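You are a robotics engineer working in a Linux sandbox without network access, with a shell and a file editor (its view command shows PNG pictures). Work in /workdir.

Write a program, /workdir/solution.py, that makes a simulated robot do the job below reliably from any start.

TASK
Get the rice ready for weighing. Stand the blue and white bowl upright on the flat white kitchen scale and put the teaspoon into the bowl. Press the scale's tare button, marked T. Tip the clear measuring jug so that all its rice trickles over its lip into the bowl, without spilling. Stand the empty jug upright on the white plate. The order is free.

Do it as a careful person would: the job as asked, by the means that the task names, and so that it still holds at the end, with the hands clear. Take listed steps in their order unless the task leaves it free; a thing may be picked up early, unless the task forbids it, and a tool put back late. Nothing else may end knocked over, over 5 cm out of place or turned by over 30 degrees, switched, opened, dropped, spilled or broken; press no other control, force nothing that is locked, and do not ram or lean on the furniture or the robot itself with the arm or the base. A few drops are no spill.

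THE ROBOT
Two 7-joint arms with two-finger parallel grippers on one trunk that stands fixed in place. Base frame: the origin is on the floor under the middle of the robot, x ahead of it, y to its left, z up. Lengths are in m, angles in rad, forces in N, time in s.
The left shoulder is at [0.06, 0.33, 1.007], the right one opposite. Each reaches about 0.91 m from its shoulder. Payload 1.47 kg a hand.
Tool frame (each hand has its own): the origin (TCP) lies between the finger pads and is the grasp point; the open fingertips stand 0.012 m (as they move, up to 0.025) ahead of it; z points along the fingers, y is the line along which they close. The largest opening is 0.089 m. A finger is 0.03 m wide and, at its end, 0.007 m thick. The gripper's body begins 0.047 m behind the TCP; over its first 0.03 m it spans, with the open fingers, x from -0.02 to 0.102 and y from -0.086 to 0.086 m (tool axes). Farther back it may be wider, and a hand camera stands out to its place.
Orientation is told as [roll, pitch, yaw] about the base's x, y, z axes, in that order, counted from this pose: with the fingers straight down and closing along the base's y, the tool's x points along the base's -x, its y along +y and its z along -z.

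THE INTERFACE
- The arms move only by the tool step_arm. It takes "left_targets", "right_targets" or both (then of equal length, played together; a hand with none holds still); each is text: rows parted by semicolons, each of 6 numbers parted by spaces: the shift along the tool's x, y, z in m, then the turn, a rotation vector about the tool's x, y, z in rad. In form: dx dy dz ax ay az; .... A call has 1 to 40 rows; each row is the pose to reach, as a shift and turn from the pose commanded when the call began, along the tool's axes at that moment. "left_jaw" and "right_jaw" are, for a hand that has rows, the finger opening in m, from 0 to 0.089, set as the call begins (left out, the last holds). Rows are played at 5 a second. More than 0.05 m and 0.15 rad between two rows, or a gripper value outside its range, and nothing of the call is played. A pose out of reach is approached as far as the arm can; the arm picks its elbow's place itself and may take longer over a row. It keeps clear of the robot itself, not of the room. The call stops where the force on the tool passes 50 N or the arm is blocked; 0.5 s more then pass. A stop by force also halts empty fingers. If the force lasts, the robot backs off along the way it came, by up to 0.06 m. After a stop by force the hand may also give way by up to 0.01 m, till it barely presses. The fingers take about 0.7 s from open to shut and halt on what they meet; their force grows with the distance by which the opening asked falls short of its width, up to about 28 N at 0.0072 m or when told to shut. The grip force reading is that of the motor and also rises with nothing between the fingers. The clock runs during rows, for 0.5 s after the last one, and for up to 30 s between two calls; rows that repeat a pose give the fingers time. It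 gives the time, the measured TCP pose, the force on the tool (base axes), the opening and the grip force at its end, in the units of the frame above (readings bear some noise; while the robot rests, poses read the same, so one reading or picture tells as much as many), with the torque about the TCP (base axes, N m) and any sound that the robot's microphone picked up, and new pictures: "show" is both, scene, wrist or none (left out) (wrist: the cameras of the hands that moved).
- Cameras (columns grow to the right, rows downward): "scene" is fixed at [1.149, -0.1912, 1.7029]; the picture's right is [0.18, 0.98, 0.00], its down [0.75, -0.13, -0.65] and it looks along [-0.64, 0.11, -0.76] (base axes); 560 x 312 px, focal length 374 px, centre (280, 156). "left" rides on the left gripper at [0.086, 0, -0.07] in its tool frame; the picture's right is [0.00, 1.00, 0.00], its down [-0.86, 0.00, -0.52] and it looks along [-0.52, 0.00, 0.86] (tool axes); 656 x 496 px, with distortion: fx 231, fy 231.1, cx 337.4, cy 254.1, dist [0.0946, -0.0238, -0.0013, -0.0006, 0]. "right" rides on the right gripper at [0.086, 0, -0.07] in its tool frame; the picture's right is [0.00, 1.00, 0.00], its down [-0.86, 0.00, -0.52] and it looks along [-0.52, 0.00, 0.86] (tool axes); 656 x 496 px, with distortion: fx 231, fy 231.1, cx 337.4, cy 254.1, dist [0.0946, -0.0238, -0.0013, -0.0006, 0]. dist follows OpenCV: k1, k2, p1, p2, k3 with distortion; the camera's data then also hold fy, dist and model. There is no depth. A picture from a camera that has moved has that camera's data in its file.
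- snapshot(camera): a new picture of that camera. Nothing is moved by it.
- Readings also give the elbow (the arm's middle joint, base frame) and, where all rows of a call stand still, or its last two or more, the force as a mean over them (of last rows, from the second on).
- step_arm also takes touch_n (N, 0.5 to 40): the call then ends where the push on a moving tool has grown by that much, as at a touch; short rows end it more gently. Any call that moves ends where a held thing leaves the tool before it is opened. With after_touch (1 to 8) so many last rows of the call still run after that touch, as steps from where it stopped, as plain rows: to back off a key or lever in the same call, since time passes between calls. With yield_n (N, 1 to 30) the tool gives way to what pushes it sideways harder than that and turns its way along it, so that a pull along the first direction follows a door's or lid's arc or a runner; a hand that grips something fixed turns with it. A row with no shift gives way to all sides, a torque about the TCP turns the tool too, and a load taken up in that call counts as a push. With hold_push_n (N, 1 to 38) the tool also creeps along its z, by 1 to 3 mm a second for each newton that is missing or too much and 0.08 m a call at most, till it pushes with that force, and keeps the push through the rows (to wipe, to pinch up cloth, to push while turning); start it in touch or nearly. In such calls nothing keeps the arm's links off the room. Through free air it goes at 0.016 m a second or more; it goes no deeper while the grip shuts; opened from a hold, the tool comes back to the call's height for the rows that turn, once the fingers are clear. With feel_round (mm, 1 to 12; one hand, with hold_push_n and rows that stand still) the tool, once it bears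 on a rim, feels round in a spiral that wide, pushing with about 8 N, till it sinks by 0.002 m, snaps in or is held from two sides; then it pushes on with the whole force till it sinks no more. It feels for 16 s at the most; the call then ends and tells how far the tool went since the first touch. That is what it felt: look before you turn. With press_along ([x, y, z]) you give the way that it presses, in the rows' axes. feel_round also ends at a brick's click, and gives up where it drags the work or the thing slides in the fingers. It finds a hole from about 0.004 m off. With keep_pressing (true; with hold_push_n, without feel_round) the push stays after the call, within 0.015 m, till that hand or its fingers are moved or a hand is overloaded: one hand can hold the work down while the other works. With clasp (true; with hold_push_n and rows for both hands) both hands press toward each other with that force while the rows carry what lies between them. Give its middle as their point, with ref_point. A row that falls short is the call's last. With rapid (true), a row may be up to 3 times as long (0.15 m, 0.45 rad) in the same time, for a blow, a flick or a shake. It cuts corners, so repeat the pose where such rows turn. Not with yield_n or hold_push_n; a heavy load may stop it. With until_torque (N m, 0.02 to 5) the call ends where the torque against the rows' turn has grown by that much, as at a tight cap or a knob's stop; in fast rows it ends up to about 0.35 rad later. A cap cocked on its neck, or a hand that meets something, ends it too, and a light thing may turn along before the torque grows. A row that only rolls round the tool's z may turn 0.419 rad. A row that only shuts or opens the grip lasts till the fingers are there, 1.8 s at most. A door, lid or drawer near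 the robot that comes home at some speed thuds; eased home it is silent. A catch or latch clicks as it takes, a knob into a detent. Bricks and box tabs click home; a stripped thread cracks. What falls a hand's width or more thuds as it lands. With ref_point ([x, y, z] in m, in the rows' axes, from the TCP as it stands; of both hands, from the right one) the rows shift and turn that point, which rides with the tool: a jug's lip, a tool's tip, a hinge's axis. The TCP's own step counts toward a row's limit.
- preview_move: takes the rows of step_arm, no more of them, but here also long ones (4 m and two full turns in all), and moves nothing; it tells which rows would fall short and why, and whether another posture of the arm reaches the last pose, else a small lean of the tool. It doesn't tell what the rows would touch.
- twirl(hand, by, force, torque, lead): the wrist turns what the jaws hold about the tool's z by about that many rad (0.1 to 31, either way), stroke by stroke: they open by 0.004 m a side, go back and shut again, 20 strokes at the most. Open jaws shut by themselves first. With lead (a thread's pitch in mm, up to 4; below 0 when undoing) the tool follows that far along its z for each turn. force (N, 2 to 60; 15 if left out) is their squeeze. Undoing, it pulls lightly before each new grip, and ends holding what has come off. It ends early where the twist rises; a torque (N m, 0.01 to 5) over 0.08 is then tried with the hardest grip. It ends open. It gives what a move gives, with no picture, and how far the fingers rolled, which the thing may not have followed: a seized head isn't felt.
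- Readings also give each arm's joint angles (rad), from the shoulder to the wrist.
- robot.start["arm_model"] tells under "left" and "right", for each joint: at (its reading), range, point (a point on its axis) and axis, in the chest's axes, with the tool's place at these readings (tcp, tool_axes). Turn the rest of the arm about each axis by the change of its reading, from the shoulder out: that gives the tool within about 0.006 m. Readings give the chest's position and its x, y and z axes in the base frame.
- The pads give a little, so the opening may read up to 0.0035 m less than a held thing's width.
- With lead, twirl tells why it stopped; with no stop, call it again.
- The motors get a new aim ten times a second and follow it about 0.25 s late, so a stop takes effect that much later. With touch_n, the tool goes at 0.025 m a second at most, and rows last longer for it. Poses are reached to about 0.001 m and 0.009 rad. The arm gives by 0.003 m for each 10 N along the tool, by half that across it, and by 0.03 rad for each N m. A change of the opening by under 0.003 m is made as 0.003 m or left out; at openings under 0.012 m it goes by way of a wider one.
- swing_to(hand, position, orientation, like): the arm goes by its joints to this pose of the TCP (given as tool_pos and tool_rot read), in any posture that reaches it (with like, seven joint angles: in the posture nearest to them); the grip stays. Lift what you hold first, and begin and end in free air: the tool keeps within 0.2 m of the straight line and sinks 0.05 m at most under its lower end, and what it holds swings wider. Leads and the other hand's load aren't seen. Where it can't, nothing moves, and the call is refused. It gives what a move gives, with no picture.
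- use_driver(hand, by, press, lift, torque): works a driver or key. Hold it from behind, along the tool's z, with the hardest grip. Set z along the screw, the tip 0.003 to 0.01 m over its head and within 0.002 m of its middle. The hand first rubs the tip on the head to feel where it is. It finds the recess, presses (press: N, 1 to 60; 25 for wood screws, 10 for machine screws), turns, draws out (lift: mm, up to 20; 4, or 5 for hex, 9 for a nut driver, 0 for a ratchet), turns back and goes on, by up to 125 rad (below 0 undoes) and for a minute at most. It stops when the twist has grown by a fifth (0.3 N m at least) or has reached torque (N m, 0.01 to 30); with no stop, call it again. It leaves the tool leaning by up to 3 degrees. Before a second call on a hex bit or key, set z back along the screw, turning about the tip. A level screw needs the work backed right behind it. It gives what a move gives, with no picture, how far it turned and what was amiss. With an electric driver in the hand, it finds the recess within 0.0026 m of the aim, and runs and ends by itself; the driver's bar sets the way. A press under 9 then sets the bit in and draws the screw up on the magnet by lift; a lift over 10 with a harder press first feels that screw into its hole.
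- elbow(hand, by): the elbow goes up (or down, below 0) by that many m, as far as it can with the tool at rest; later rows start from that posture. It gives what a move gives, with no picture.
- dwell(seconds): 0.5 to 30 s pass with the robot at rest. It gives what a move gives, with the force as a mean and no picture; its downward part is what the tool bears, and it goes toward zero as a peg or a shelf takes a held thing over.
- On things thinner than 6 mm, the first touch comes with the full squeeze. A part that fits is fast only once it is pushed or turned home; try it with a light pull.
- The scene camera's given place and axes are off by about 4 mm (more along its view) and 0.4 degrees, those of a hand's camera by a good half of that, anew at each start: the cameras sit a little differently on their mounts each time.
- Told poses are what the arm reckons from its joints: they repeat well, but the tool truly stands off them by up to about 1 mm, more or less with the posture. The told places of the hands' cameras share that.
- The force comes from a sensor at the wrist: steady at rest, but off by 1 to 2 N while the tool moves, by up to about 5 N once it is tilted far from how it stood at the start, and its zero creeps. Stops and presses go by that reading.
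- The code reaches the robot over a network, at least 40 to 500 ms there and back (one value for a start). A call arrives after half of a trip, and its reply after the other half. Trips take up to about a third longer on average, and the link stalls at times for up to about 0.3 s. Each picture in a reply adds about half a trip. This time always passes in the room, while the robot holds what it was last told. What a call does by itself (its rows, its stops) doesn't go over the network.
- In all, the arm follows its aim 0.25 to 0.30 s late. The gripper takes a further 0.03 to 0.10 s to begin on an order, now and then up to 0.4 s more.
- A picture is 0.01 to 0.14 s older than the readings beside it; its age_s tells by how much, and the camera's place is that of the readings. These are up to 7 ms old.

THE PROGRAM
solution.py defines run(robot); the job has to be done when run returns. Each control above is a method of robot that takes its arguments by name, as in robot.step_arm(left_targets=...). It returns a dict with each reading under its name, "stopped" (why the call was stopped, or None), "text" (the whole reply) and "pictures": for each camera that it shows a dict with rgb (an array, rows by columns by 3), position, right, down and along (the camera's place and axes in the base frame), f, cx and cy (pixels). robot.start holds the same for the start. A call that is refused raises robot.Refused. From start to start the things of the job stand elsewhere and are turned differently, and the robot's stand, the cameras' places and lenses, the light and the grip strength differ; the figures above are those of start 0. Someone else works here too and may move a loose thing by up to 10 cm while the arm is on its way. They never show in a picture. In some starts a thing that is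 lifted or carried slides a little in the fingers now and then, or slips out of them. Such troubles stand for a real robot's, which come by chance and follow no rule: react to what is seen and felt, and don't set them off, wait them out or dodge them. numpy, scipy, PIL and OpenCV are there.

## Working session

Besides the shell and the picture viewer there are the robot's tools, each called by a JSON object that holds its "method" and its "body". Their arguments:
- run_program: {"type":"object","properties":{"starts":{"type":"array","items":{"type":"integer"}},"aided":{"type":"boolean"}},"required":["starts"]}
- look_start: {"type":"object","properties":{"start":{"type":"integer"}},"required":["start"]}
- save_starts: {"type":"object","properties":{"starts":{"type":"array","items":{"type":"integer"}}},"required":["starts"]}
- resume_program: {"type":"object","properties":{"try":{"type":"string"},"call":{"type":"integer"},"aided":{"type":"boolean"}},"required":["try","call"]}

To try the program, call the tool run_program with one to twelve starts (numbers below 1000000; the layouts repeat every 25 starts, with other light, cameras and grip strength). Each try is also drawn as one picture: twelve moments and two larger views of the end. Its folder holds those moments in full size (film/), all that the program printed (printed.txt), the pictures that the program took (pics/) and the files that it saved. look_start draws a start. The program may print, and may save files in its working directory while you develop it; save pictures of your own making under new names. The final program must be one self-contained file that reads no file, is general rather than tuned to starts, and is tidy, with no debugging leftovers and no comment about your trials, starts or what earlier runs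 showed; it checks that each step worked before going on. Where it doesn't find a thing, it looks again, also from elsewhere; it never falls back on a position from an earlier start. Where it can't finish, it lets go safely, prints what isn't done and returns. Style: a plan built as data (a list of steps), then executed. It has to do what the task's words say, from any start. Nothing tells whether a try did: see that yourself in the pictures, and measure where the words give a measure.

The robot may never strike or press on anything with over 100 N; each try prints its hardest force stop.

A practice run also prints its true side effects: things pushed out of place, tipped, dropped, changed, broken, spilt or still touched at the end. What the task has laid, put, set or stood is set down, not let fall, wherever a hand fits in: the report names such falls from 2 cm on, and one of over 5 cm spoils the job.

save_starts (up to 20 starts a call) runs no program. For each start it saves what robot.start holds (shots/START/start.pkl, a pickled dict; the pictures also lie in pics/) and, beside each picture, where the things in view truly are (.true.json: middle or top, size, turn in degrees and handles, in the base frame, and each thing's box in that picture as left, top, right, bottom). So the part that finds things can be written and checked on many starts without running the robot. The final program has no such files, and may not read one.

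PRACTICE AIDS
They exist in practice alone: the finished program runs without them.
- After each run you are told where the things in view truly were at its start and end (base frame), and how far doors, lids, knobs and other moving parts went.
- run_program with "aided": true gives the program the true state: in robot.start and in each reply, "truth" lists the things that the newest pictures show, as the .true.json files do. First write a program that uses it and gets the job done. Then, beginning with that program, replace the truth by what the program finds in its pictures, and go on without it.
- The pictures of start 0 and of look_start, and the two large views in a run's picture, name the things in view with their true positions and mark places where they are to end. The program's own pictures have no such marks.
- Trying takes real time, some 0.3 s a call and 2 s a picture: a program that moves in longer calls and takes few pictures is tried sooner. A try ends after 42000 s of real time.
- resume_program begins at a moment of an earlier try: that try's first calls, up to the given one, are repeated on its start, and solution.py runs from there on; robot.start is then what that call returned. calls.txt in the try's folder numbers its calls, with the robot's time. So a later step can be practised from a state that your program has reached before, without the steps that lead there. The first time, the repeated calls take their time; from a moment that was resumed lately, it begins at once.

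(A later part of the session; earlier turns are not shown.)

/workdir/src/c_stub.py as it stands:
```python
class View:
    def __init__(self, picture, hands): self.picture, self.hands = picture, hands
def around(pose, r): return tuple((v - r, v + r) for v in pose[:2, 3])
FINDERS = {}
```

```bash
cd /workdir; ls -la; ls src runs; wc -l src/*; cat build.sh
```

```text
total 140
drwxr-xr-x  8 agent agent  4096 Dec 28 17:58 .
drwxr-xr-x 22 root  root   4096 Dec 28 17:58 ..
-rwxr-xr-x  1 agent agent   474 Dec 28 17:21 build.sh
-rw-r--r--  1 agent agent 37672 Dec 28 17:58 dev.py
-rw-r--r--  1 agent agent  3369 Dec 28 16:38 exlib.py
-rw-r--r--  1 agent agent  1229 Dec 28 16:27 geo.py
-rw-r--r--  1 agent agent   624 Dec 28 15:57 mont.py
drwxr-xr-x  2 agent agent  4096 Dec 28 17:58 pics
-rw-r--r--  1 agent agent  1360 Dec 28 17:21 plantest.py
drwxr-xr-x  9 agent agent  4096 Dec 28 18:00 runs
drwxr-xr-x 42 agent agent  4096 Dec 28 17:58 shots
-rw-r--r--  1 agent agent 37672 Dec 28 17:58 solution.py
drwxr-xr-x  2 agent agent  4096 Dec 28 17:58 src
drwxr-xr-x  3 agent agent  4096 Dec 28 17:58 start0
-rw-r--r--  1 agent agent   952 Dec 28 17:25 t1.py
-rw-r--r--  1 agent agent   629 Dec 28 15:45 tab.py
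drwxr-xr-x  2 agent agent  4096 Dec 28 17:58 v
runs:
003_start2
004_start8
005_start27
006_start10
006_start16
006_start3
006_start7

src:
a_head.py
b_arm.py
c_stub.py
d_job.py
z_dev.py
  136 src/a_head.py
  170 src/b_arm.py
    5 src/c_stub.py
  452 src/d_job.py
   70 src/z_dev.py
  833 total
#!/bin/sh
# build.sh truth|dev|final
cd /workdir
case $1 in
truth) cat src/a_head.py src/b_arm.py src/c_stub.py src/d_job.py src/z_dev.py > solution.py;;
dev) cat src/a_head.py src/b_arm.py src/c_eyes.py src/d_job.py src/z_dev.py > solution.py;;
final) cat src/a_head.py src/b_arm.py src/c_eyes.py src/d_job.py > solution.py;;
esac
if [ -f src/c_eyes.py ]; then cat src/a_head.py src/b_arm.py src/c_eyes.py src/d_job.py src/z_dev.py > dev.py; else cp solution.py dev.py; fi
```

```bash
cd /workdir; cat src/a_head.py src/b_arm.py
```

```text
"""Get the rice ready for weighing.

The hand cameras find the things by their outlines.  The bowl is stood on the
scale, the teaspoon is laid in it, the tare button is pressed, the jug is taken
by its handle and emptied by a roll of the wrist, and then stood on the plate.
PLAN, at the end of the file, lists these steps, each with its check.

Poses are 4 x 4 matrices in the base frame.  A thing's frame lies under its
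middle, at its foot; x points to the jug's lip, the spoon's head and the
scale's display.
"""
from collections import namedtuple
from itertools import product

import cv2
import numpy as np
from numpy.linalg import inv, norm
from scipy.spatial.transform import Rotation

DEG = np.pi / 180
X, Y, Z = np.eye(3)

# The table, and the sizes of the things (m).
TABLE = 0.76
WORKSPACE = ((0.28, 0.90), (-0.66, 0.72))
TRAVEL_HEIGHT = TABLE + 0.26
BOWL_RADIUS, BOWL_HEIGHT = 0.075, 0.068
PLATE_RADIUS, PLATE_HEIGHT, PLATE_FLOOR = 0.0995, 0.02, 0.0065
SCALE_HALF, SCALE_HEIGHT = (0.11, 0.085), 0.018
PAN, BUTTON, DISPLAY = (-0.018, 0, 0.018), (0.086, 0.055, 0.021), (0.086, -0.005, 0.018)
JUG_RADIUS, JUG_FOOT_RADIUS, JUG_HEIGHT = 0.06, 0.05, 0.145
JUG_LIP, JUG_HANDLE = (0.072, 0, 0.14), (-0.095, 0, 0.085)


class Trouble(Exception):
    """A step did not go as planned."""


# ---------------------------------------------------------------- geometry

def shift(x=0.0, y=0.0, z=0.0):
    pose = np.eye(4)
    pose[:3, 3] = x, y, z
    return pose


def turn(axis, angle=1.0):
    pose = np.eye(4)
    pose[:3, :3] = cv2.Rodrigues(np.asarray(axis, float) * angle)[0]
    return pose


def aim(azimuth, dip):
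    """The tool pointing along an azimuth and dipped below level, camera on top."""
    return turn(Z, azimuth) @ turn(Y, np.pi / 2 + dip) @ turn(Z, np.pi)


def place_of(pose, point=(0, 0, 0)):
    return np.asarray(point, float) @ pose[:3, :3].T + pose[:3, 3]


def heading(pose):
    return np.arctan2(pose[1, 0], pose[0, 0])


def wrap(angle):
    return (angle + np.pi) % (2 * np.pi) - np.pi


def raised(pose, by):
    return shift(z=by) @ pose


def at_least(pose, height):
    return raised(pose, max(0.0, height - pose[2, 3]))


def apart(a, b):
    """Level distance between two poses."""
    return norm(a[:2, 3] - b[:2, 3])


def difference(a, b):
    """The shift and the rotation vector, in base axes, that lead from a to b."""
    return b[:3, 3] - a[:3, 3], Rotation.from_matrix(b[:3, :3] @ a[:3, :3].T).as_rotvec()


def subdivide(path, length, angle, ease=1):
    """Poses along a path, at most a length and an angle apart, closer at both ends."""
    legs = [difference(a, b) for a, b in zip(path, path[1:])]
    marks = np.cumsum([0] + [max(norm(s) / length, norm(r) / angle, 1e-6) for s, r in legs])
    count = np.arange(1, int(np.ceil(marks[-1])) + ease)
    strides = np.minimum(ease, np.minimum(count, count[::-1]))
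    poses = []
    for mark in np.cumsum(strides) / strides.sum() * marks[-1]:
        leg = min(np.searchsorted(marks, mark, "right"), len(legs)) - 1
        part = (mark - marks[leg]) / (marks[leg + 1] - marks[leg])
        pose = turn(legs[leg][1], part) @ path[leg]
        pose[:3, 3] = path[leg][:3, 3] + part * legs[leg][0]
        poses.append(pose)
    return poses


def hand_balls(opening):
    """Balls (x, y, z, radius; tool frame) that cover fingers, gripper, wrist and camera."""
    half = opening / 2
    side = [(0.009, half + 0.003, 0.016, 0.006), (-0.009, half + 0.003, 0.016, 0.006),
            (0.008, half + 0.005, 0.003, 0.009), (-0.008, half + 0.005, 0.003, 0.009),
            (0, half + 0.008, -0.012, 0.016), (0, half + 0.018, -0.028, 0.016),
            (0, half + 0.03, -0.048, 0.018), (0, 0.03, -0.068, 0.02), (0, 0.02, -0.1, 0.042)]
    middle = [(0, 0, -0.15, 0.05), (0, 0, -0.2, 0.05), (0, 0, -0.25, 0.06), (-0.05, 0, -0.12, 0.03)]
    camera = [(0.055, 0, -0.078, 0.012), (0.088, 0, -0.072, 0.024)]
    return np.array(side + [(x, -y, z, r) for x, y, z, r in side] + middle + camera)


# Each thing as upright posts (x, y, height, radius) in its own frame.
POSTS = {
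    "bowl": [(0, 0, BOWL_HEIGHT, BOWL_RADIUS)],
    "plate": [(0, 0, PLATE_HEIGHT, PLATE_RADIUS)],
    "jug": [(0, 0, JUG_HEIGHT, JUG_RADIUS), (0.045, 0, JUG_HEIGHT, 0.028),
            (-0.072, 0, 0.138, 0.013), (-0.091, 0, 0.135, 0.013)],
    "scale": [(x, y, SCALE_HEIGHT, 0.025)
              for x in np.linspace(-0.085, 0.085, 7) for y in np.linspace(-0.06, 0.06, 5)],
    "spoon": [(x, 0, 0.014, 0.008) for x in np.linspace(-0.065, 0.065, 9)],
}


def clearance(poses, balls, posts):
    """The least distance between balls that ride on the poses and upright posts."""
    centres = np.array([place_of(pose, balls[:, :3]) for pose in poses])[:, :, None]
    beside = norm(centres[..., :2] - posts[:, :2], axis=-1) - posts[:, 3]
    above = centres[..., 2] - posts[:, 2]
    distance = np.where((beside > 0) & (above > 0), np.hypot(beside, above), np.maximum(beside, above))
    return (distance - balls[:, 3, None]).min()


# -------------------------------------------------------------------- arms

FINGERS_DOWN = np.diag([-1.0, 1.0, -1.0])
CAMERA_ON_TOOL, CAMERA_DIP = (0.086, 0, -0.07), 31.2 * DEG
ROWS_PER_SECOND, ROWS_PER_CALL = 5, 40
STRAIGHTEST_ELBOW = 0.62
ARM_LENGTH, WRIST_BEHIND, WRIST_OFFSET = 0.642, 0.247, 0.076

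# Joints 2 to 7 in the two postures that are used: hand from above, hand from the side.
FROM_ABOVE = (0.0, 0.0, 2.1, 0.0, 0.8, 0.0)
FROM_THE_SIDE = (0.3, 0.0, 2.0, 1.3, 1.3, -2.3)


class Arm:
    """One arm: its readings, its kinematics and its moves."""

    def __init__(self, robot, side, readings):
        self.robot, self.side, self.readings = robot, side, readings
        model = robot.start["arm_model"][side]
        chest = shift(*robot.start["chest position"])
        chest[:3, :3] = np.transpose(robot.start["chest axes"])
        tool = shift(*model["tcp"])
        tool[:3, :3] = Rotation.from_matrix(np.transpose(model["tool_axes"])).as_matrix()
        self.model_tool, self.model_joints = chest @ tool, np.array(model["at"])
        self.pivots = place_of(chest, model["point"])
        self.axes = np.array(model["axis"]) @ chest[:3, :3].T
        self.axes /= norm(self.axes, axis=1, keepdims=True)
        self.low, self.high = np.array(model["range"]).T
        self.low[3] = STRAIGHTEST_ELBOW

    @property
    def pose(self):
        pose = shift(*self.readings[self.side + "_tool_pos"])
        angles = self.readings[self.side + "_tool_rot"]
        pose[:3, :3] = Rotation.from_euler("xyz", angles).as_matrix() @ FINGERS_DOWN
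        return pose

    @property
    def joints(self):
        return np.array(self.readings[self.side + "_joint angles"])

    @property
    def gap(self):
        return self.readings[self.side + "_finger_gap"]

    @property
    def upward_force(self):
        return self.readings[self.side + "_ft_force"][2]

    def bearing(self, pose):
        """The azimuth of a pose as seen from the shoulder."""
        x, y = pose[:2, 3] - self.pivots[0, :2]
        return np.arctan2(y, x)

    def twist(self, pose):
        """How far the camera's side of a hanging hand is turned from facing outward."""
        return wrap(heading(pose) - self.bearing(pose))

    def may_reach(self, pose):
        """A quick test: whether the wrist would lie within the arm's length."""
        x, y, z = place_of(inv(pose), self.pivots[0])
        return np.hypot(np.hypot(x, y) - WRIST_OFFSET, z + WRIST_BEHIND) < ARM_LENGTH

    def forward(self, joints):
        """The tool's pose and its Jacobian."""
        pose, axes, pivots = np.eye(4), [], []
        for axis, pivot, angle in zip(self.axes, self.pivots, joints - self.model_joints):
            axes.append(pose[:3, :3] @ axis)
            pivots.append(place_of(pose, pivot))
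            link = turn(axis, angle)
            link[:3, 3] = pivot - link[:3, :3] @ pivot
            pose = pose @ link
        pose = pose @ self.model_tool
        return pose, np.hstack([np.cross(axes, pose[:3, 3] - np.array(pivots)), axes]).T

    def solve(self, target, joints, elbow_up=False):
        """Joint angles near the given ones that reach the target, or None."""
        joints = np.array(joints, float)
        for _ in range(40):
            pose, jacobian = self.forward(joints)
            error = np.concatenate(difference(pose, target))
            if norm(error) < 1e-3:
                return joints
            if elbow_up:
                jacobian[:, 2] = 0
            step = jacobian.T @ np.linalg.solve(jacobian @ jacobian.T + 2e-4 * np.eye(6), error)
            joints += step * min(1.0, 0.4 / np.abs(step).max())
        return None

    def posture(self, target, style=FROM_ABOVE):
        """Joint angles, with the elbow up, that reach the target, or None."""
        seed = np.array([self.bearing(target) * self.axes[0, 2], *style])
        pose, jacobian = self.forward(seed)
        seed[6] += difference(pose, target)[1] @ jacobian[3:, 6]
        joints = self.solve(target, seed, elbow_up=True)
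        if joints is not None:
            joints[6] = wrap(joints[6])
        return joints

    def leeway(self, path, joints):
        """How far (rad) the joints stay from their ends, and the wrist from straight, on a path."""
        least = np.inf
        for pose in [path[0]] + subdivide([path[0], *path], 0.06, 0.3):
            joints = None if joints is None else self.solve(pose, joints)
            if joints is None:
                return -np.inf
            least = min(least, *(joints - self.low), *(self.high - joints), abs(joints[5]) + 0.06)
            if least < 0:
                break
        return least

    def call(self, control, **arguments):
        try:
            reply = getattr(self.robot, control)(**arguments)
        except self.robot.Refused as refusal:
            raise Trouble(f"{control} was refused: {refusal}") from refusal
        self.readings.update(reply)
        return reply

    def play(self, origin, poses, jaw=None, **options):
        """One step_arm call through poses, counted from the origin."""
        rows = [np.concatenate(difference(np.eye(4), inv(origin) @ pose)) for pose in poses]
        options[self.side + "_targets"] = "; ".join(" ".join(f"{v:.5f}" for v in row) for row in rows)
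        if jaw is not None:
            options[self.side + "_jaw"] = jaw
        return self.call("step_arm", **options)

    def move(self, *path, speed=0.18, spin=0.65, jaw=None):
        """Follow a path in straight lines; it is trouble not to arrive."""
        poses = [self.pose]
        poses += subdivide([self.pose, *path], speed / ROWS_PER_SECOND, spin / ROWS_PER_SECOND, ease=3)
        count = min(ROWS_PER_CALL, int(3.0 * ROWS_PER_SECOND / spin))
        for first in range(0, len(poses) - 1, count):
            stopped = self.play(poses[first], poses[first + 1:first + 1 + count], jaw)["stopped"]
            if stopped:
                raise Trouble(stopped)
        off, askew = difference(self.pose, path[-1])
        if norm(off) > 0.01 or norm(askew) > 0.08:
            raise Trouble(f"the {self.side} hand fell short of its pose")

    def feel(self, target, force):
        """Go slowly toward the target; tell whether something was touched on the way."""
        poses = subdivide([self.pose, target], 0.005, 0.05)[:ROWS_PER_CALL]
        return bool(self.play(self.pose, poses, touch_n=force)["stopped"])

    def set_jaw(self, opening):
        self.play(self.pose, [self.pose] * 3, opening)

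    def wait(self, seconds):
        self.call("dwell", seconds=seconds)

    def rise(self):
        if self.pose[2, 3] < TRAVEL_HEIGHT - 0.01:
            self.move(at_least(self.pose, TRAVEL_HEIGHT))

    def travel(self, target, style=FROM_ABOVE):
        """Take the empty hand to a pose, passing high over the things."""
        self.rise()
        above = at_least(target, TRAVEL_HEIGHT)
        joints = self.posture(above, style)
        if joints is None:
            raise Trouble(f"a pose is out of the {self.side} hand's reach")
        if np.abs(joints - self.joints).max() > 0.02:
            angles = Rotation.from_matrix(above[:3, :3] @ FINGERS_DOWN).as_euler("xyz")
            self.call("swing_to", hand=self.side, position=above[:3, 3].tolist(),
                      orientation=angles.tolist(), like=np.clip(joints, self.low, self.high).tolist())
        if above[2, 3] > target[2, 3]:
            self.move(target)
```

```bash
cd /workdir; cat src/d_job.py
```

```text
# ------------------------------------------------------------------- grips

# opening: of the fingers on the way in; back: from where they come; gaps: what a good hold reads.
Grip = namedtuple("Grip", "opening back gaps style")
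BOWL_GRIP = Grip(0.04, 0.07, (0.003, 0.022), FROM_ABOVE)
SPOON_GRIP = Grip(0.028, 0.06, (0.0015, 0.016), FROM_ABOVE)
JUG_RIM_GRIP = Grip(0.036, 0.07, (-0.001, 0.016), FROM_ABOVE)
JUG_HANDLE_GRIP = Grip(0.03, 0.075, (0.006, 0.016), FROM_THE_SIDE)
FINGERTIP = Grip(0.0, 0.03, (-0.001, 0.003), FROM_ABOVE)
TIP_AHEAD = 0.0245

# One way to handle a thing: the tool's pose in the thing's frame (hold), the poses that
# the thing is then taken through (course), and how much less it is liked than others.
Way = namedtuple("Way", "cost arm grip hold course")

# The pour: the jug's tilt, and how far its lip is short of and above the middle of the bowl's rim.
POUR = [(0, 0.04, 0.175), (30, 0.035, 0.145), (50, 0.028, 0.10), (68, 0.02, 0.052),
        (80, 0.017, 0.032), (90, 0.016, 0.026), (110, 0.014, 0.026), (122, 0.014, 0.028)]
FLOW_BEGINS, FLOW_ENDS = 3, 6


def rim_hold(bearing, radius, height, slope, side, lean=0.0):
    """Fingers astride a round wall that slopes inward, the camera to one side."""
    return (turn(Z, bearing) @ shift(radius, 0, height) @ aim(np.pi, np.pi / 2 - slope)
            @ turn(Z, side * np.pi / 2) @ turn(Y, lean))


def handle_hold(dip):
    """Fingers on the jug's handle from its right side, one of them between handle and wall."""
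    return shift(*JUG_HANDLE) @ turn(Y, -2 * DEG) @ aim(87 * DEG, dip) @ shift(z=-0.01)


def spoon_in(bowl, bearing, roll=0.0, pitch=32 * DEG):
    """The spoon with its head on the bowl's floor and its handle on the rim at a bearing."""
    return (shift(*bowl[:3, 3]) @ turn(Z, bearing + np.pi) @ shift(-0.069, 0, 0.074)
            @ turn(Y, pitch) @ shift(0.053) @ turn(X, roll) @ shift(z=-0.007))


def pour_course(bowl, azimuth):
    rim = shift(*place_of(bowl, (0, 0, BOWL_HEIGHT))) @ turn(Z, azimuth)
    return [rim @ shift(-short, 0, above) @ turn(Y, tilt * DEG) @ inv(shift(*JUG_LIP))
            for tilt, short, above in POUR]


def overhead(arm, x, y, height, azimuth=None):
    """The tool's pose at which its camera looks straight down from a height over the table."""
    camera = shift(x, y, TABLE + height)
    azimuth = arm.bearing(camera) if azimuth is None else azimuth
    return camera @ aim(azimuth, np.pi / 2 - CAMERA_DIP) @ inv(shift(*CAMERA_ON_TOOL))


# ----------------------------------------------------------------- the job

class Job:
    """What is known of the things, and the steps that handle them."""

    def __init__(self, robot):
        readings = dict(robot.start)
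        self.left, self.right = self.arms = [Arm(robot, side, readings) for side in ("left", "right")]
        self.where = {}        # each thing's pose, as last seen
        self.at_work = None    # the thing that a hand is at, and the way in which it handles it
        self.clicked = self.tipped = False

    # Looking.

    def view(self, arm):
        picture = arm.call("snapshot", camera=arm.side)["pictures"][arm.side]
        return View(picture, [(a.pose, a.gap) for a in self.arms])

    def see(self, name, views, within=None):
        """Find a thing in the views, anywhere or within a distance of its last place."""
        area = WORKSPACE if within is None else around(self.where[name], within)
        pose = FINDERS[name](views, area, self.where)
        if pose is not None:
            self.where[name] = pose
        return pose is not None

    def park(self, arm):
        """Take a hand out of the other's way, to where it overlooks the table."""
        arm.travel(overhead(arm, 0.44, 1.12 * arm.pivots[0, 1], 0.47, azimuth=0.0))

    def other(self, arm):
        return self.right if arm is self.left else self.left

    def view_from_above(self, pose, height=0.37, arm=None):
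        """Look down on a place, from as nearly above it as a hand gets."""
        arm = arm or (self.left if pose[1, 3] > -0.03 else self.right)
        outward = pose[:2, 3] - arm.pivots[0, :2]
        x, y = arm.pivots[0, :2] + outward * np.clip(norm(outward), 0.4, 0.8) / norm(outward)
        self.park(self.other(arm))
        arm.travel(overhead(arm, x, y, height))
        return self.view(arm)

    def overview(self):
        for arm in sorted(self.arms, key=lambda arm: abs(arm.pose[1, 3])):
            self.park(arm)
        return [self.view(arm) for arm in self.arms]

    def search(self, name):
        """Look for a thing all over the table, from more and more places."""
        if self.see(name, self.overview()):
            return
        spots = [self.where[name]] if name in self.where else []
        spots += [shift(x, y) for x in (0.48, 0.68) for y in (0.1, -0.15, 0.4, -0.4)]
        for spot in spots:
            if self.see(name, [self.view_from_above(spot)]):
                return
        raise Trouble(f"the {name} is nowhere to be seen")

    def locate(self, name, arm=None):
        """Look at a thing from above its last place, or else search for it."""
        if name in self.where and self.see(name, [self.view_from_above(self.where[name], arm=arm)], 0.14):
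            return
        self.search(name)

    def locate_jug(self):
        """The rice gives the clear jug away; its rim and handle show from close above."""
        for attempt in range(4):
            if "jug" not in self.where or (attempt and not self.tipped):
                self.search("rice")
                self.where["jug"] = self.where["rice"]
            spot = shift(*self.where["jug"][:3, 3]) @ turn(Z, attempt * 45 * DEG)
            views = [self.view_from_above(spot @ shift(y=y), arm=self.right) for y in (0.05, -0.05)]
            if self.see("jug", views, 0.14):
                return
        raise Trouble("the jug's rim and handle can't be made out")

    def survey(self):
        views = self.overview()
        for name in ("scale", "plate", "bowl", "rice"):
            if not self.see(name, views):
                self.search(name)
        self.where["jug"] = self.where["rice"]
        self.locate_jug()
        self.see("spoon", views)

    def all_found(self):
        return all(name in self.where for name in ("scale", "plate", "bowl", "jug"))

    # Choosing a way to handle a thing.

    def posts(self, *names):
        """The named things as obstacles, in the base frame."""
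        return np.array([[*place_of(self.where[name], post[:3]), post[3]]
                         for name in names if name in self.where for post in POSTS[name]])

    def crowding(self, poses, balls, *names):
        """A cost that grows as balls on the poses come near the named things."""
        room = clearance(poses, balls, self.posts(*names))
        return np.inf if room < 0.001 else 200 * max(0.0, 0.02 - room)

    def way_in(self, name, grip, hold):
        """The tool's poses on the way to a hold: high above, just short of it, and there."""
        there = self.where[name] @ hold
        short = there @ shift(z=-grip.back)
        return [at_least(short, TRAVEL_HEIGHT), short, there]

    def crowding_on_way_in(self, name, grip, hold):
        path = subdivide(self.way_in(name, grip, hold), 0.03, 1.0)
        return self.crowding(path, hand_balls(grip.opening), *(set(POSTS) - {name}))

    def choose(self, name, ways, in_hand=False):
        """The best-liked way that the arm can follow with its joints at ease, or None."""
        best, least = None, np.inf
        for way in sorted(ways, key=lambda way: way.cost):
            if way.cost >= least:
                break
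            arm = way.arm
            path = [arm.pose] if in_hand else self.way_in(name, way.grip, way.hold)
            path += [pose @ way.hold for pose in way.course]
            if not all(map(arm.may_reach, path)):
                continue
            leeway = arm.leeway(path, arm.joints if in_hand else arm.posture(path[0], way.grip.style))
            cost = way.cost + 12 * max(0.0, 0.3 - leeway)
            if leeway > 0.05 and cost < least:
                best, least = way, cost
        return best

    def bowl_ways(self):
        bowl, pan = self.where["bowl"], shift(*place_of(self.where["scale"], PAN))
        for arm, side, first in product(self.arms, (1, -1), np.arange(-180, 180, 30) * DEG):
            bearing = arm.bearing(bowl) + np.pi + first - heading(bowl)
            hold = rim_hold(bearing, 0.0725, 0.066, 19 * DEG, side)
            cost = self.crowding_on_way_in("bowl", BOWL_GRIP, hold) + (arm is self.right)
            for last in np.arange(-90, 91, 30) * DEG:
                goal = pan @ turn(Z, arm.bearing(pan) + np.pi + last - bearing)
                course = [at_least(bowl, pan[2, 3] + 0.027), raised(goal, 0.027), goal]
                crowding = self.crowding([goal @ hold], hand_balls(BOWL_GRIP.opening), "jug")
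                awkward = 0.3 * (abs(first) + abs(last) + abs(first - last) + abs(arm.twist(goal @ hold)))
                yield Way(cost + crowding + awkward, arm, BOWL_GRIP, hold, course)

    def spoon_ways(self):
        spoon, bowl, balls = self.where["spoon"], self.where["bowl"], hand_balls(SPOON_GRIP.opening)
        beside_jug = clearance(subdivide([spoon, spoon, bowl], 0.02, 9), np.array([[0, 0, 0, 0.1]]),
                               self.posts("jug")) < 0
        height = (TABLE + JUG_HEIGHT if beside_jug else bowl[2, 3] + BOWL_HEIGHT) + 0.04
        for along, flip, lean in product((-0.012, -0.026, -0.04), (0, 1), np.array([0, 14, 24, -14]) * DEG):
            hold = (shift(along, 0, 0.002 + 0.015 * abs(np.sin(lean))) @ aim(np.pi * (1 - flip), np.pi / 2 - lean)
                    @ shift(z=-TIP_AHEAD))
            cost = (self.crowding_on_way_in("spoon", SPOON_GRIP, hold)
                    + 1.0 * flip + 8 * abs(lean) - 50 * (along + 0.012))
            for bearing, roll in product(np.arange(-120, 106, 15) * DEG, np.array([0, 20, -20]) * DEG):
                goal = spoon_in(bowl, bearing, roll, min(32 * DEG, 22 * DEG + lean) if flip else 32 * DEG)
                # The handle is best out of the way of both the button and the jug.
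                awkward = (0.6 * abs(bearing + 50 * DEG) + 2 * abs(roll)
                           + self.crowding([goal @ hold], balls[balls[:, 2] < -0.06], "bowl", "jug"))
                for arm in self.arms:
                    first, last = at_least(spoon, height), at_least(goal, height + 0.035)
                    middle = shift(*(first[:3, 3] + last[:3, 3]) / 2)
                    twists = arm.twist(first @ hold), arm.twist(last @ hold)
                    middle = middle @ turn(Z, arm.bearing(middle) + np.mean(twists) - heading(hold))
                    effort = 0.15 * np.ptp(twists) + 0.3 * (arm is self.right)
                    yield Way(cost + awkward + effort, arm, SPOON_GRIP, hold, [first, middle, last, goal])

    def button_ways(self):
        scale = self.where["scale"]
        for arm, swerve, dip, side in product(self.arms, np.arange(-60, 61, 15) * DEG,
                                              np.array([75, 65, 55, 45]) * DEG, (1, -1)):
            azimuth = arm.bearing(scale @ shift(*BUTTON)) + swerve - heading(scale)
            hold = shift(*BUTTON) @ aim(azimuth, dip) @ shift(0.005, 0, -TIP_AHEAD) @ turn(Z, side * np.pi / 2)
            cost = self.crowding_on_way_in("scale", FINGERTIP, hold) + 0.5 * abs(swerve) + abs(dip - 70 * DEG)
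            yield Way(cost + (arm is self.right), arm, FINGERTIP, hold, [])

    def pour_ways(self):
        for dip, azimuth in product(np.array([20, 26]) * DEG, np.arange(-50, 31, 10) * DEG):
            hold, course = handle_hold(dip), pour_course(self.where["bowl"], azimuth)
            cost = self.crowding_on_way_in("jug", JUG_HANDLE_GRIP, hold) + 10 * dip + abs(azimuth + 12 * DEG)
            lifted = at_least(self.where["jug"], course[0][2, 3] + 0.01)
            yield Way(cost, self.right, JUG_HANDLE_GRIP, hold, [lifted] + ([] if self.tipped else course))

    def turning_ways(self):
        """Ways to turn the jug by its rim till the handle faces the robot."""
        jug, others = self.where["jug"], set(POSTS) - {"jug"}
        outline = np.array([(0, 0, 0.02, 0.05), (0, 0, 0.08, 0.056), (-0.095, 0, 0.035, 0.012),
                            (-0.095, 0, 0.07, 0.012)])
        holds = [(rim_hold(bearing * DEG, JUG_RADIUS - 0.001, JUG_HEIGHT - 0.006, 4 * DEG, side, lean * DEG),
                  abs(lean) / 15 + abs(abs(bearing) - 100) / 80)
                 for bearing, side, lean in product((70, 100, 130, -70, -100, -130), (1, -1), (0, 15, -15, 28, -28))]
        holds = [(hold, cost + self.crowding_on_way_in("jug", JUG_RIM_GRIP, hold)) for hold, cost in holds]
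        for azimuth, nearer, aside, long_way in product(np.array([0, 25, -15]) * DEG, (0, 0.05, 0.1),
                                                        (0, 0.04, -0.04), (False, True)):
            angle = wrap(azimuth - heading(jug))
            angle -= long_way * np.copysign(2 * np.pi, angle)
            course = [shift(-nearer * part, aside * part, 0.012) @ jug @ turn(Z, angle * part)
                      for part in np.linspace(0, 1, 13)]
            course.append(raised(course[-1], -0.012))
            next_hold = course[-1] @ handle_hold(20 * DEG)
            cost = (0.3 * self.crowding(course[3:-1], outline, *others)
                    + self.crowding([next_hold], hand_balls(JUG_HANDLE_GRIP.opening), *others)
                    + 0.4 * abs(angle) + abs(azimuth) + 20 * (nearer + abs(aside)))
            if self.right.may_reach(next_hold):
                for hold, awkward in holds:
                    yield Way(cost + awkward, self.right, JUG_RIM_GRIP, hold, course)

    def plate_ways(self, way):
        height = max((way.arm.pose @ inv(way.hold))[2, 3], TABLE + 0.06)
        for azimuth in np.arange(-70, 41, 10) * DEG:
            goal = shift(*place_of(self.where["plate"], (0, 0, PLATE_FLOOR))) @ turn(Z, azimuth)
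            yield way._replace(cost=abs(azimuth + 25 * DEG), course=[at_least(goal, height), goal])

    # Taking and setting down.

    def approach(self, name, way):
        """Bring the hand just short of a hold, making sure on the way that the thing is still there."""
        if way is None:
            raise Trouble(f"no hand can get at the {name}")
        arm, planned = way.arm, self.where[name]
        self.park(self.other(arm))
        arm.travel(self.way_in(name, way.grip, way.hold)[0], way.grip.style)
        arm.set_jaw(way.grip.opening)
        for closer in (False, True):
            if closer:
                arm.move(self.way_in(name, way.grip, way.hold)[1], speed=0.12)
            found = self.see(name, [self.view(arm)], 0.03)
            off, askew = difference(planned, self.where[name])
            if not found or norm(off) > 0.012 or norm(askew) > 10 * DEG:
                raise Trouble(f"the {name} is no longer where it was seen")

    def take(self, name, way):
        self.approach(name, way)
        arm, (_, short, there) = way.arm, self.way_in(name, way.grip, way.hold)
        arm.move(short)
        self.at_work = name, way
        if arm.feel(there, 4.0) and norm(difference(arm.pose, there)[0]) > 0.004:
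            raise Trouble(f"the fingers met something on their way to the {name}")
        arm.set_jaw(0.0)
        self.check_hold()

    def holding(self):
        if self.at_work is None:
            return False
        way = self.at_work[1]
        return way.grip.gaps[0] < way.arm.gap < way.grip.gaps[1]

    def check_hold(self):
        if not self.holding():
            raise Trouble(f"the {self.at_work[0]} is not in the fingers")

    def carry(self, *course, speed=0.12, spin=0.6):
        name, way = self.at_work
        way.arm.move(*[pose @ way.hold for pose in course], speed=speed, spin=spin)
        self.check_hold()

    def set_down(self, goal, force):
        """Lower the held thing till it bears on something, and let go."""
        name, way = self.at_work
        way.arm.feel(raised(goal, -0.008) @ way.hold, force)
        self.check_hold()
        self.where[name] = goal
        self.let_go()

    def let_go(self):
        (_, way), self.at_work = self.at_work, None
        way.arm.set_jaw(way.grip.opening)
        way.arm.move(way.arm.pose @ shift(z=-way.grip.back), speed=0.08)

    def recover(self):
        if self.at_work:
            if self.holding():
                arm = self.at_work[1].arm
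                arm.feel(raised(arm.pose, -0.19), 4)
            self.let_go()

    # The steps and their checks.

    def move_bowl(self):
        self.locate("bowl")
        way = self.choose("bowl", self.bowl_ways())
        self.take("bowl", way)
        lifted, above, goal = way.course
        self.carry(lifted, speed=0.08)
        self.carry(above)
        self.view(way.arm)
        self.set_down(goal, 4.0)

    def bowl_on_scale(self):
        self.locate("bowl")
        return apart(self.where["bowl"], self.where["scale"] @ shift(*PAN)) < 0.02

    def move_spoon(self):
        self.locate("spoon")
        way = self.choose("spoon", self.spoon_ways())
        self.take("spoon", way)
        lifted, middle, above, goal = way.course
        self.carry(lifted)
        self.carry(middle, above)
        self.view(way.arm)
        self.carry(raised(goal, 0.025))
        self.set_down(goal, 2.5)

    def spoon_in_bowl(self):
        self.view_from_above(self.where["scale"] @ shift(0.04))
        return True

    def press_tare(self):
        way = self.choose("scale", self.button_ways())
        self.approach("scale", way)
        arm, there = way.arm, self.where["scale"] @ way.hold
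        arm.move(raised(there, 0.012), speed=0.08)
        for force in (7, 14, 28):
            arm.feel(raised(there, -0.004 - 0.0003 * force), force)
            self.clicked = "click" in arm.readings["text"]
            arm.move(raised(there, 0.012), speed=0.08)
            if self.clicked:
                break

    def scale_tared(self):
        self.view_from_above(self.where["scale"] @ shift(0.04))
        return self.clicked

    def turn_jug(self):
        way = self.choose("jug", self.turning_ways())
        self.take("jug", way)
        self.carry(way.course[0], speed=0.04)
        self.carry(*way.course[1:-1], spin=0.5)
        self.set_down(way.course[-1], 4.0)

    def take_jug(self):
        self.locate_jug()
        way = self.choose("jug", self.pour_ways())
        if way is None:
            self.turn_jug()
            self.locate_jug()
            way = self.choose("jug", self.pour_ways())
        self.take("jug", way)
        self.view(way.arm)
        self.carry(way.course[0], speed=0.08)
        return way

    def pour(self):
        way = self.take_jug()
        course = way.course[1:]
        self.see("bowl", [self.view(arm) for arm in self.arms], 0.14)
        self.carry(course[0])
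        self.see("bowl", [self.view(arm) for arm in self.arms], 0.14)
        self.carry(*course[1:FLOW_BEGINS + 1], spin=0.35)
        self.carry(*course[FLOW_BEGINS + 1:FLOW_ENDS + 1], spin=0.06)
        self.carry(*course[FLOW_ENDS + 1:], spin=0.12)
        way.arm.wait(1.5)
        self.view(way.arm)
        self.tipped = True
        self.carry(*course[-2::-1], spin=0.5)

    def rice_in_bowl(self):
        [self.view(arm) for arm in self.arms]
        return self.tipped

    def move_jug(self):
        held = self.at_work[1] if self.holding() else self.take_jug()
        way = self.choose("jug", self.plate_ways(held), in_hand=True)
        above, goal = way.course
        self.carry(above)
        self.see("plate", [self.view(arm) for arm in self.arms], 0.14)
        goal[:2, 3] = self.where["plate"][:2, 3]
        self.carry(raised(goal, 0.035))
        self.view(way.arm)
        self.set_down(goal, 3.5)

    def jug_on_plate(self):
        self.right.rise()
        self.view(self.right)
        self.locate_jug()
        self.overview()
        return apart(self.where["jug"], self.where["plate"]) < 0.02


Step = namedtuple("Step", "task act check")
PLAN = [
    Step("find the things", Job.survey, Job.all_found),
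    Step("stand the bowl on the scale", Job.move_bowl, Job.bowl_on_scale),
    Step("put the teaspoon into the bowl", Job.move_spoon, Job.spoon_in_bowl),
    Step("press the tare button", Job.press_tare, Job.scale_tared),
    Step("pour the rice into the bowl", Job.pour, Job.rice_in_bowl),
    Step("stand the jug on the plate", Job.move_jug, Job.jug_on_plate),
]
ATTEMPTS = 5


def run(robot):
    job = Job(robot)
    for step in PLAN:
        for _ in range(ATTEMPTS):
            try:
                step.act(job)
                if step.check(job):
                    break
            except Trouble as trouble:
                print(f"{step.task}: {trouble}")
                job.recover()
        else:
            print("Not done:", step.task)
            return
```

```bash
cd /workdir; cat src/c_stub.py src/z_dev.py tab.py mont.py geo.py plantest.py
```

```text
class View:
    def __init__(self, picture, hands): self.picture, self.hands = picture, hands
def around(pose, r): return tuple((v - r, v + r) for v in pose[:2, 3])
FINDERS = {}



# ======== development wrapper (not part of the final program)
import pickle, sys, time
np.set_printoptions(precision=4, suppress=True, linewidth=200)
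NAMES = {'cereal bowl': 'bowl', 'teaspoon': 'spoon', 'measuring jug': 'jug', 'side plate': 'plate', 'kitchen scale tare button': 'scale'}
TR = {}; LOG = []; OUT = []
def true_pose(name, TR=TR):
    t = TR['jug' if name == 'rice' else name]; c = np.array(t['centre'])
    if name == 'scale': return shift(c[0] - .086, c[1] - .055, TABLE)
    if name == 'plate': return shift(c[0], c[1], TABLE)
    if name == 'bowl': return shift(c[0], c[1], c[2] - .034)
    if name == 'spoon': return shift(c[0], c[1], c[2] - .007) @ turn(Z, t['yaw'] * DEG)
    return shift(c[0], c[1], c[2] - .0722) @ turn(Z, t['yaw'] * DEG + np.pi) @ shift(.0148)
def stack():
    f = sys._getframe(1); n = []
    while f:
        if f.f_globals is globals(): n.append(f.f_code.co_name)
        f = f.f_back
    return '/'.join(x for x in n[::-1] if x not in ('run', 'call', 'play', 'f', 'view', '<listcomp>', 'attempt', 'execute'))
_print = print
def print(*a):
    OUT.append('## ' + ' '.join(map(str, a))); _print(*[str(x)[:170] for x in a])
class Spy:
    def __init__(s, robot): s.r = robot; s.start = robot.start; s.Refused = robot.Refused; s.st = dict(robot.start); s.note(robot.start)
    def note(s, r):
        ch = []
        for t in r.get('truth') or []:
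            n = NAMES.get(t['name'])
            if n:
                o = TR.get(n); TR[n] = t
                if o is None or norm(np.subtract(o['centre'], t['centre'])) > .0015 or abs(wrap((o.get('yaw', 0) - t.get('yaw', 0)) * DEG)) > .03 or abs(o.get('tilt', 0) - t.get('tilt', 0)) > 1:
                    rel = ''
                    for h in ('left', 'right'):
                        P = shift(*s.st[h + '_tool_pos']); P[:3, :3] = Rotation.from_euler('xyz', s.st[h + '_tool_rot']).as_matrix() @ FINGERS_DOWN
                        if s.st[h + '_gripper_force'] > 5 and norm(P[:3, 3] - t['centre']) < .13: rel = f" inhand {place_of(inv(P), t['centre']).round(3)}"
                    ch.append(f"{n} {t['centre']} y{t.get('yaw')} t{t.get('tilt')}{rel or (' FREE' if o else '')}")
        return ch
    def __getattr__(s, k):
        def f(**a):
            try: r = getattr(s.r, k)(**a)
            except s.Refused as e:
                OUT.append(f'REFUSED {k} {stack()} {e}'); raise
            s.st.update(r); ch = s.note(r); tag = stack()
            h = a.get('hand') or a.get('camera') or ('left' if 'left_targets' in a else 'right')
            if k == 'snapshot':
                p = dict(r['pictures'][h]); p['png'] = cv2.imencode('.png', p.pop('rgb'))[1]
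                LOG.append(dict(tag=tag, cam=h, pic=p, truth=dict(TR), st={x: v for x, v in s.st.items() if x.startswith(('left_', 'right_')) or x == 't'}))
                OUT.append(f'   pic {len(LOG) - 1} {h} {tag} ' + ' | '.join(ch))
            else:
                ex = [l[:130] for l in r['text'].split('\n') if not l.startswith(('t:', 'left_', 'right_', 'chest', 'left joints', 'right joints'))]
                OUT.append(f"{s.st['t']} {h[0]} {tag} p{s.st[h + '_tool_pos']} f{s.st[h + '_ft_force']} m{s.st[h + '_torque']} g{s.st[h + '_finger_gap']} q{np.round(s.st[h + '_joint angles'], 2).tolist()} {ex or ''} " + ' | '.join(ch))
            return r
        return f
if not FINDERS:
    FINDERS.update({n: (lambda v, a, w, n=n: true_pose(n)) for n in ('scale', 'plate', 'bowl', 'rice', 'jug', 'spoon')})
_see = Job.see
def see(self, name, *a, **k):
    t0 = time.process_time(); ok = _see(self, name, *a, **k); msg = f'   see {name} {ok} cpu {time.process_time() - t0:.1f}'
    if ok:
        msg += f' at {self.where[name][:3, 3]} {heading(self.where[name]) / DEG:.0f}'
        if ('jug' if name == 'rice' else name) in TR:
            o, r = difference(true_pose(name), self.where[name]); msg += f' ERR {(o * 1000).round(1)} {r[2] / DEG:.1f}'
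    OUT.append(msg); return ok
Job.see = see
_run = run
def run(robot):
    try: _run(Spy(robot))
    finally:
        pickle.dump(LOG, open('log.pkl', 'wb')); open('trace.txt', 'w').write('\n'.join(OUT) + '\n')
import json,glob,sys,pickle
def truth(s):
    d={}
    for f in glob.glob(f'shots/{s}/pics/*.true.json'):
        for t in json.load(open(f))['things']: d[t['name']]=t
    return d
if __name__=='__main__':
  ss=sorted(int(p.split('/')[1]) for p in glob.glob('shots/*'))
  for n in ['cereal bowl','kitchen scale pan','kitchen scale tare button','teaspoon','measuring jug','side plate']:
    print(n)
    for s in ss:
        t=truth(s).get(n)
        if t: print(s,{k:v for k,v in t.items() if k not in('name','box','moves','axis','shut_open','now','tilt')})
        else: print(s,None)
  print({k for s in ss for k in truth(s)})
import sys,cv2,numpy as np
def mont(files,out,cols,scale=1.0,labels=True):
    ims=[cv2.imread(f) if isinstance(f,str) else f for f in files]
    h=max(i.shape[0] for i in ims);w=max(i.shape[1] for i in ims)
    rows=(len(ims)+cols-1)//cols
    M=np.zeros((rows*h,cols*w,3),np.uint8)
    for k,i in enumerate(ims):
        M[k//cols*h:k//cols*h+i.shape[0],k%cols*w:k%cols*w+i.shape[1]]=i
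    if scale!=1: M=cv2.resize(M,None,fx=scale,fy=scale,interpolation=cv2.INTER_AREA if scale<1 else cv2.INTER_CUBIC)
    cv2.imwrite(out,M)
if __name__=='__main__':
    mont(sys.argv[4:],sys.argv[1],int(sys.argv[2]),float(sys.argv[3]))
import numpy as np, cv2, pickle
def project(pic,P):
    P=np.asarray(P,float)-pic['position']
    z=np.maximum(P@pic['along'],1e-6); x=P@pic['right']/z; y=P@pic['down']/z
    if 'dist' in pic:
        k1,k2,p1,p2,k3=pic['dist']; r2=np.minimum(x*x+y*y,4.0)
        g=1+k1*r2+k2*r2*r2+k3*r2**3
        x,y=x*g+2*p1*x*y+p2*(r2+2*x*x), y*g+p1*(r2+2*y*y)+2*p2*x*y
    return np.stack([pic['cx']+pic['f']*x,pic['cy']+pic.get('fy',pic['f'])*y],-1)
def ortho(pic,o,a,b,ra,rb,res=.00025,grid=.01):
    u=np.arange(*ra,res);v=np.arange(*rb,res)[::-1]
    U,V=np.meshgrid(u,v)
    P=np.array(o)+U[...,None]*np.array(a)+V[...,None]*np.array(b)
    m=project(pic,P).astype(np.float32)
    im=cv2.remap(np.ascontiguousarray(pic['rgb'][...,::-1]),m[...,0],m[...,1],cv2.INTER_CUBIC)
    lo,hi=np.percentile(im,(1,90)); im=np.clip((im-lo)*255/(hi-lo),0,255).astype(np.uint8)
    if grid:
      for x in np.arange(np.ceil(ra[0]/grid),ra[1]/grid):
        for y in np.arange(np.ceil(rb[0]/grid),rb[1]/grid):
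            p=(int((x*grid-ra[0])/res),int((rb[1]-y*grid)/res))
            cv2.circle(im,p,2 if x%5==0 and y%5==0 else 1,(0,255,0),-1)
            if x%5==0 and y%5==0: cv2.putText(im,f'{int(x)},{int(y)}',p,0,.4,(255,255,0))
    return im
import pickle,time,sys
from dev import *
import dev
from tab import truth
print=dev._print
class R: pass
def job_for(s):
    r=R(); r.start=pickle.load(open(f'shots/{s}/start.pkl','rb')); j=Job(r)
    T={NAMES[k]:v for k,v in truth(s).items() if k in NAMES}
    j.where={n:true_pose(n,T) for n in T}
    return j
def desc(j,name,ways):
    t=time.time(); w=j.choose(name,ways); t=time.time()-t
    if w is None: return None,f'{name} NONE {t:.1f}s'
    path=j.way_in(name,w.grip,w.hold)+[p@w.hold for p in w.course]
    lw=w.arm.leeway(path,w.arm.posture(path[0],w.grip.style))
    return w,f"{name} {w.arm.side[0]} c{w.cost:.1f} lw{lw:.2f} tw{w.arm.twist(path[2])/DEG:.0f}>{w.arm.twist(path[-1])/DEG:.0f} h{heading(w.course[-1])/DEG if w.course else 0:.0f} {t:.1f}s"
def whole(j):
    o=[]
    w,m=desc(j,'bowl',j.bowl_ways());o.append(m); j.where['bowl']=j.where['scale']@shift(*PAN)
    w,m=desc(j,'spoon',j.spoon_ways());o.append(m); j.where['spoon']=w.course[-1] if w else spoon_in(j.where['bowl'],-1)
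    w,m=desc(j,'scale',j.button_ways());o.append(m)
    w,m=desc(j,'jug',j.pour_ways())
    if w is None:
        w,m=desc(j,'jug',j.turning_ways());o.append('T'+m)
        if w: j.where['jug']=w.course[-1]; w,m=desc(j,'jug',j.pour_ways())
    o.append(m); return ' | '.join(o)
if __name__=='__main__':
    for s in range(25): print(s,whole(job_for(s)))
```

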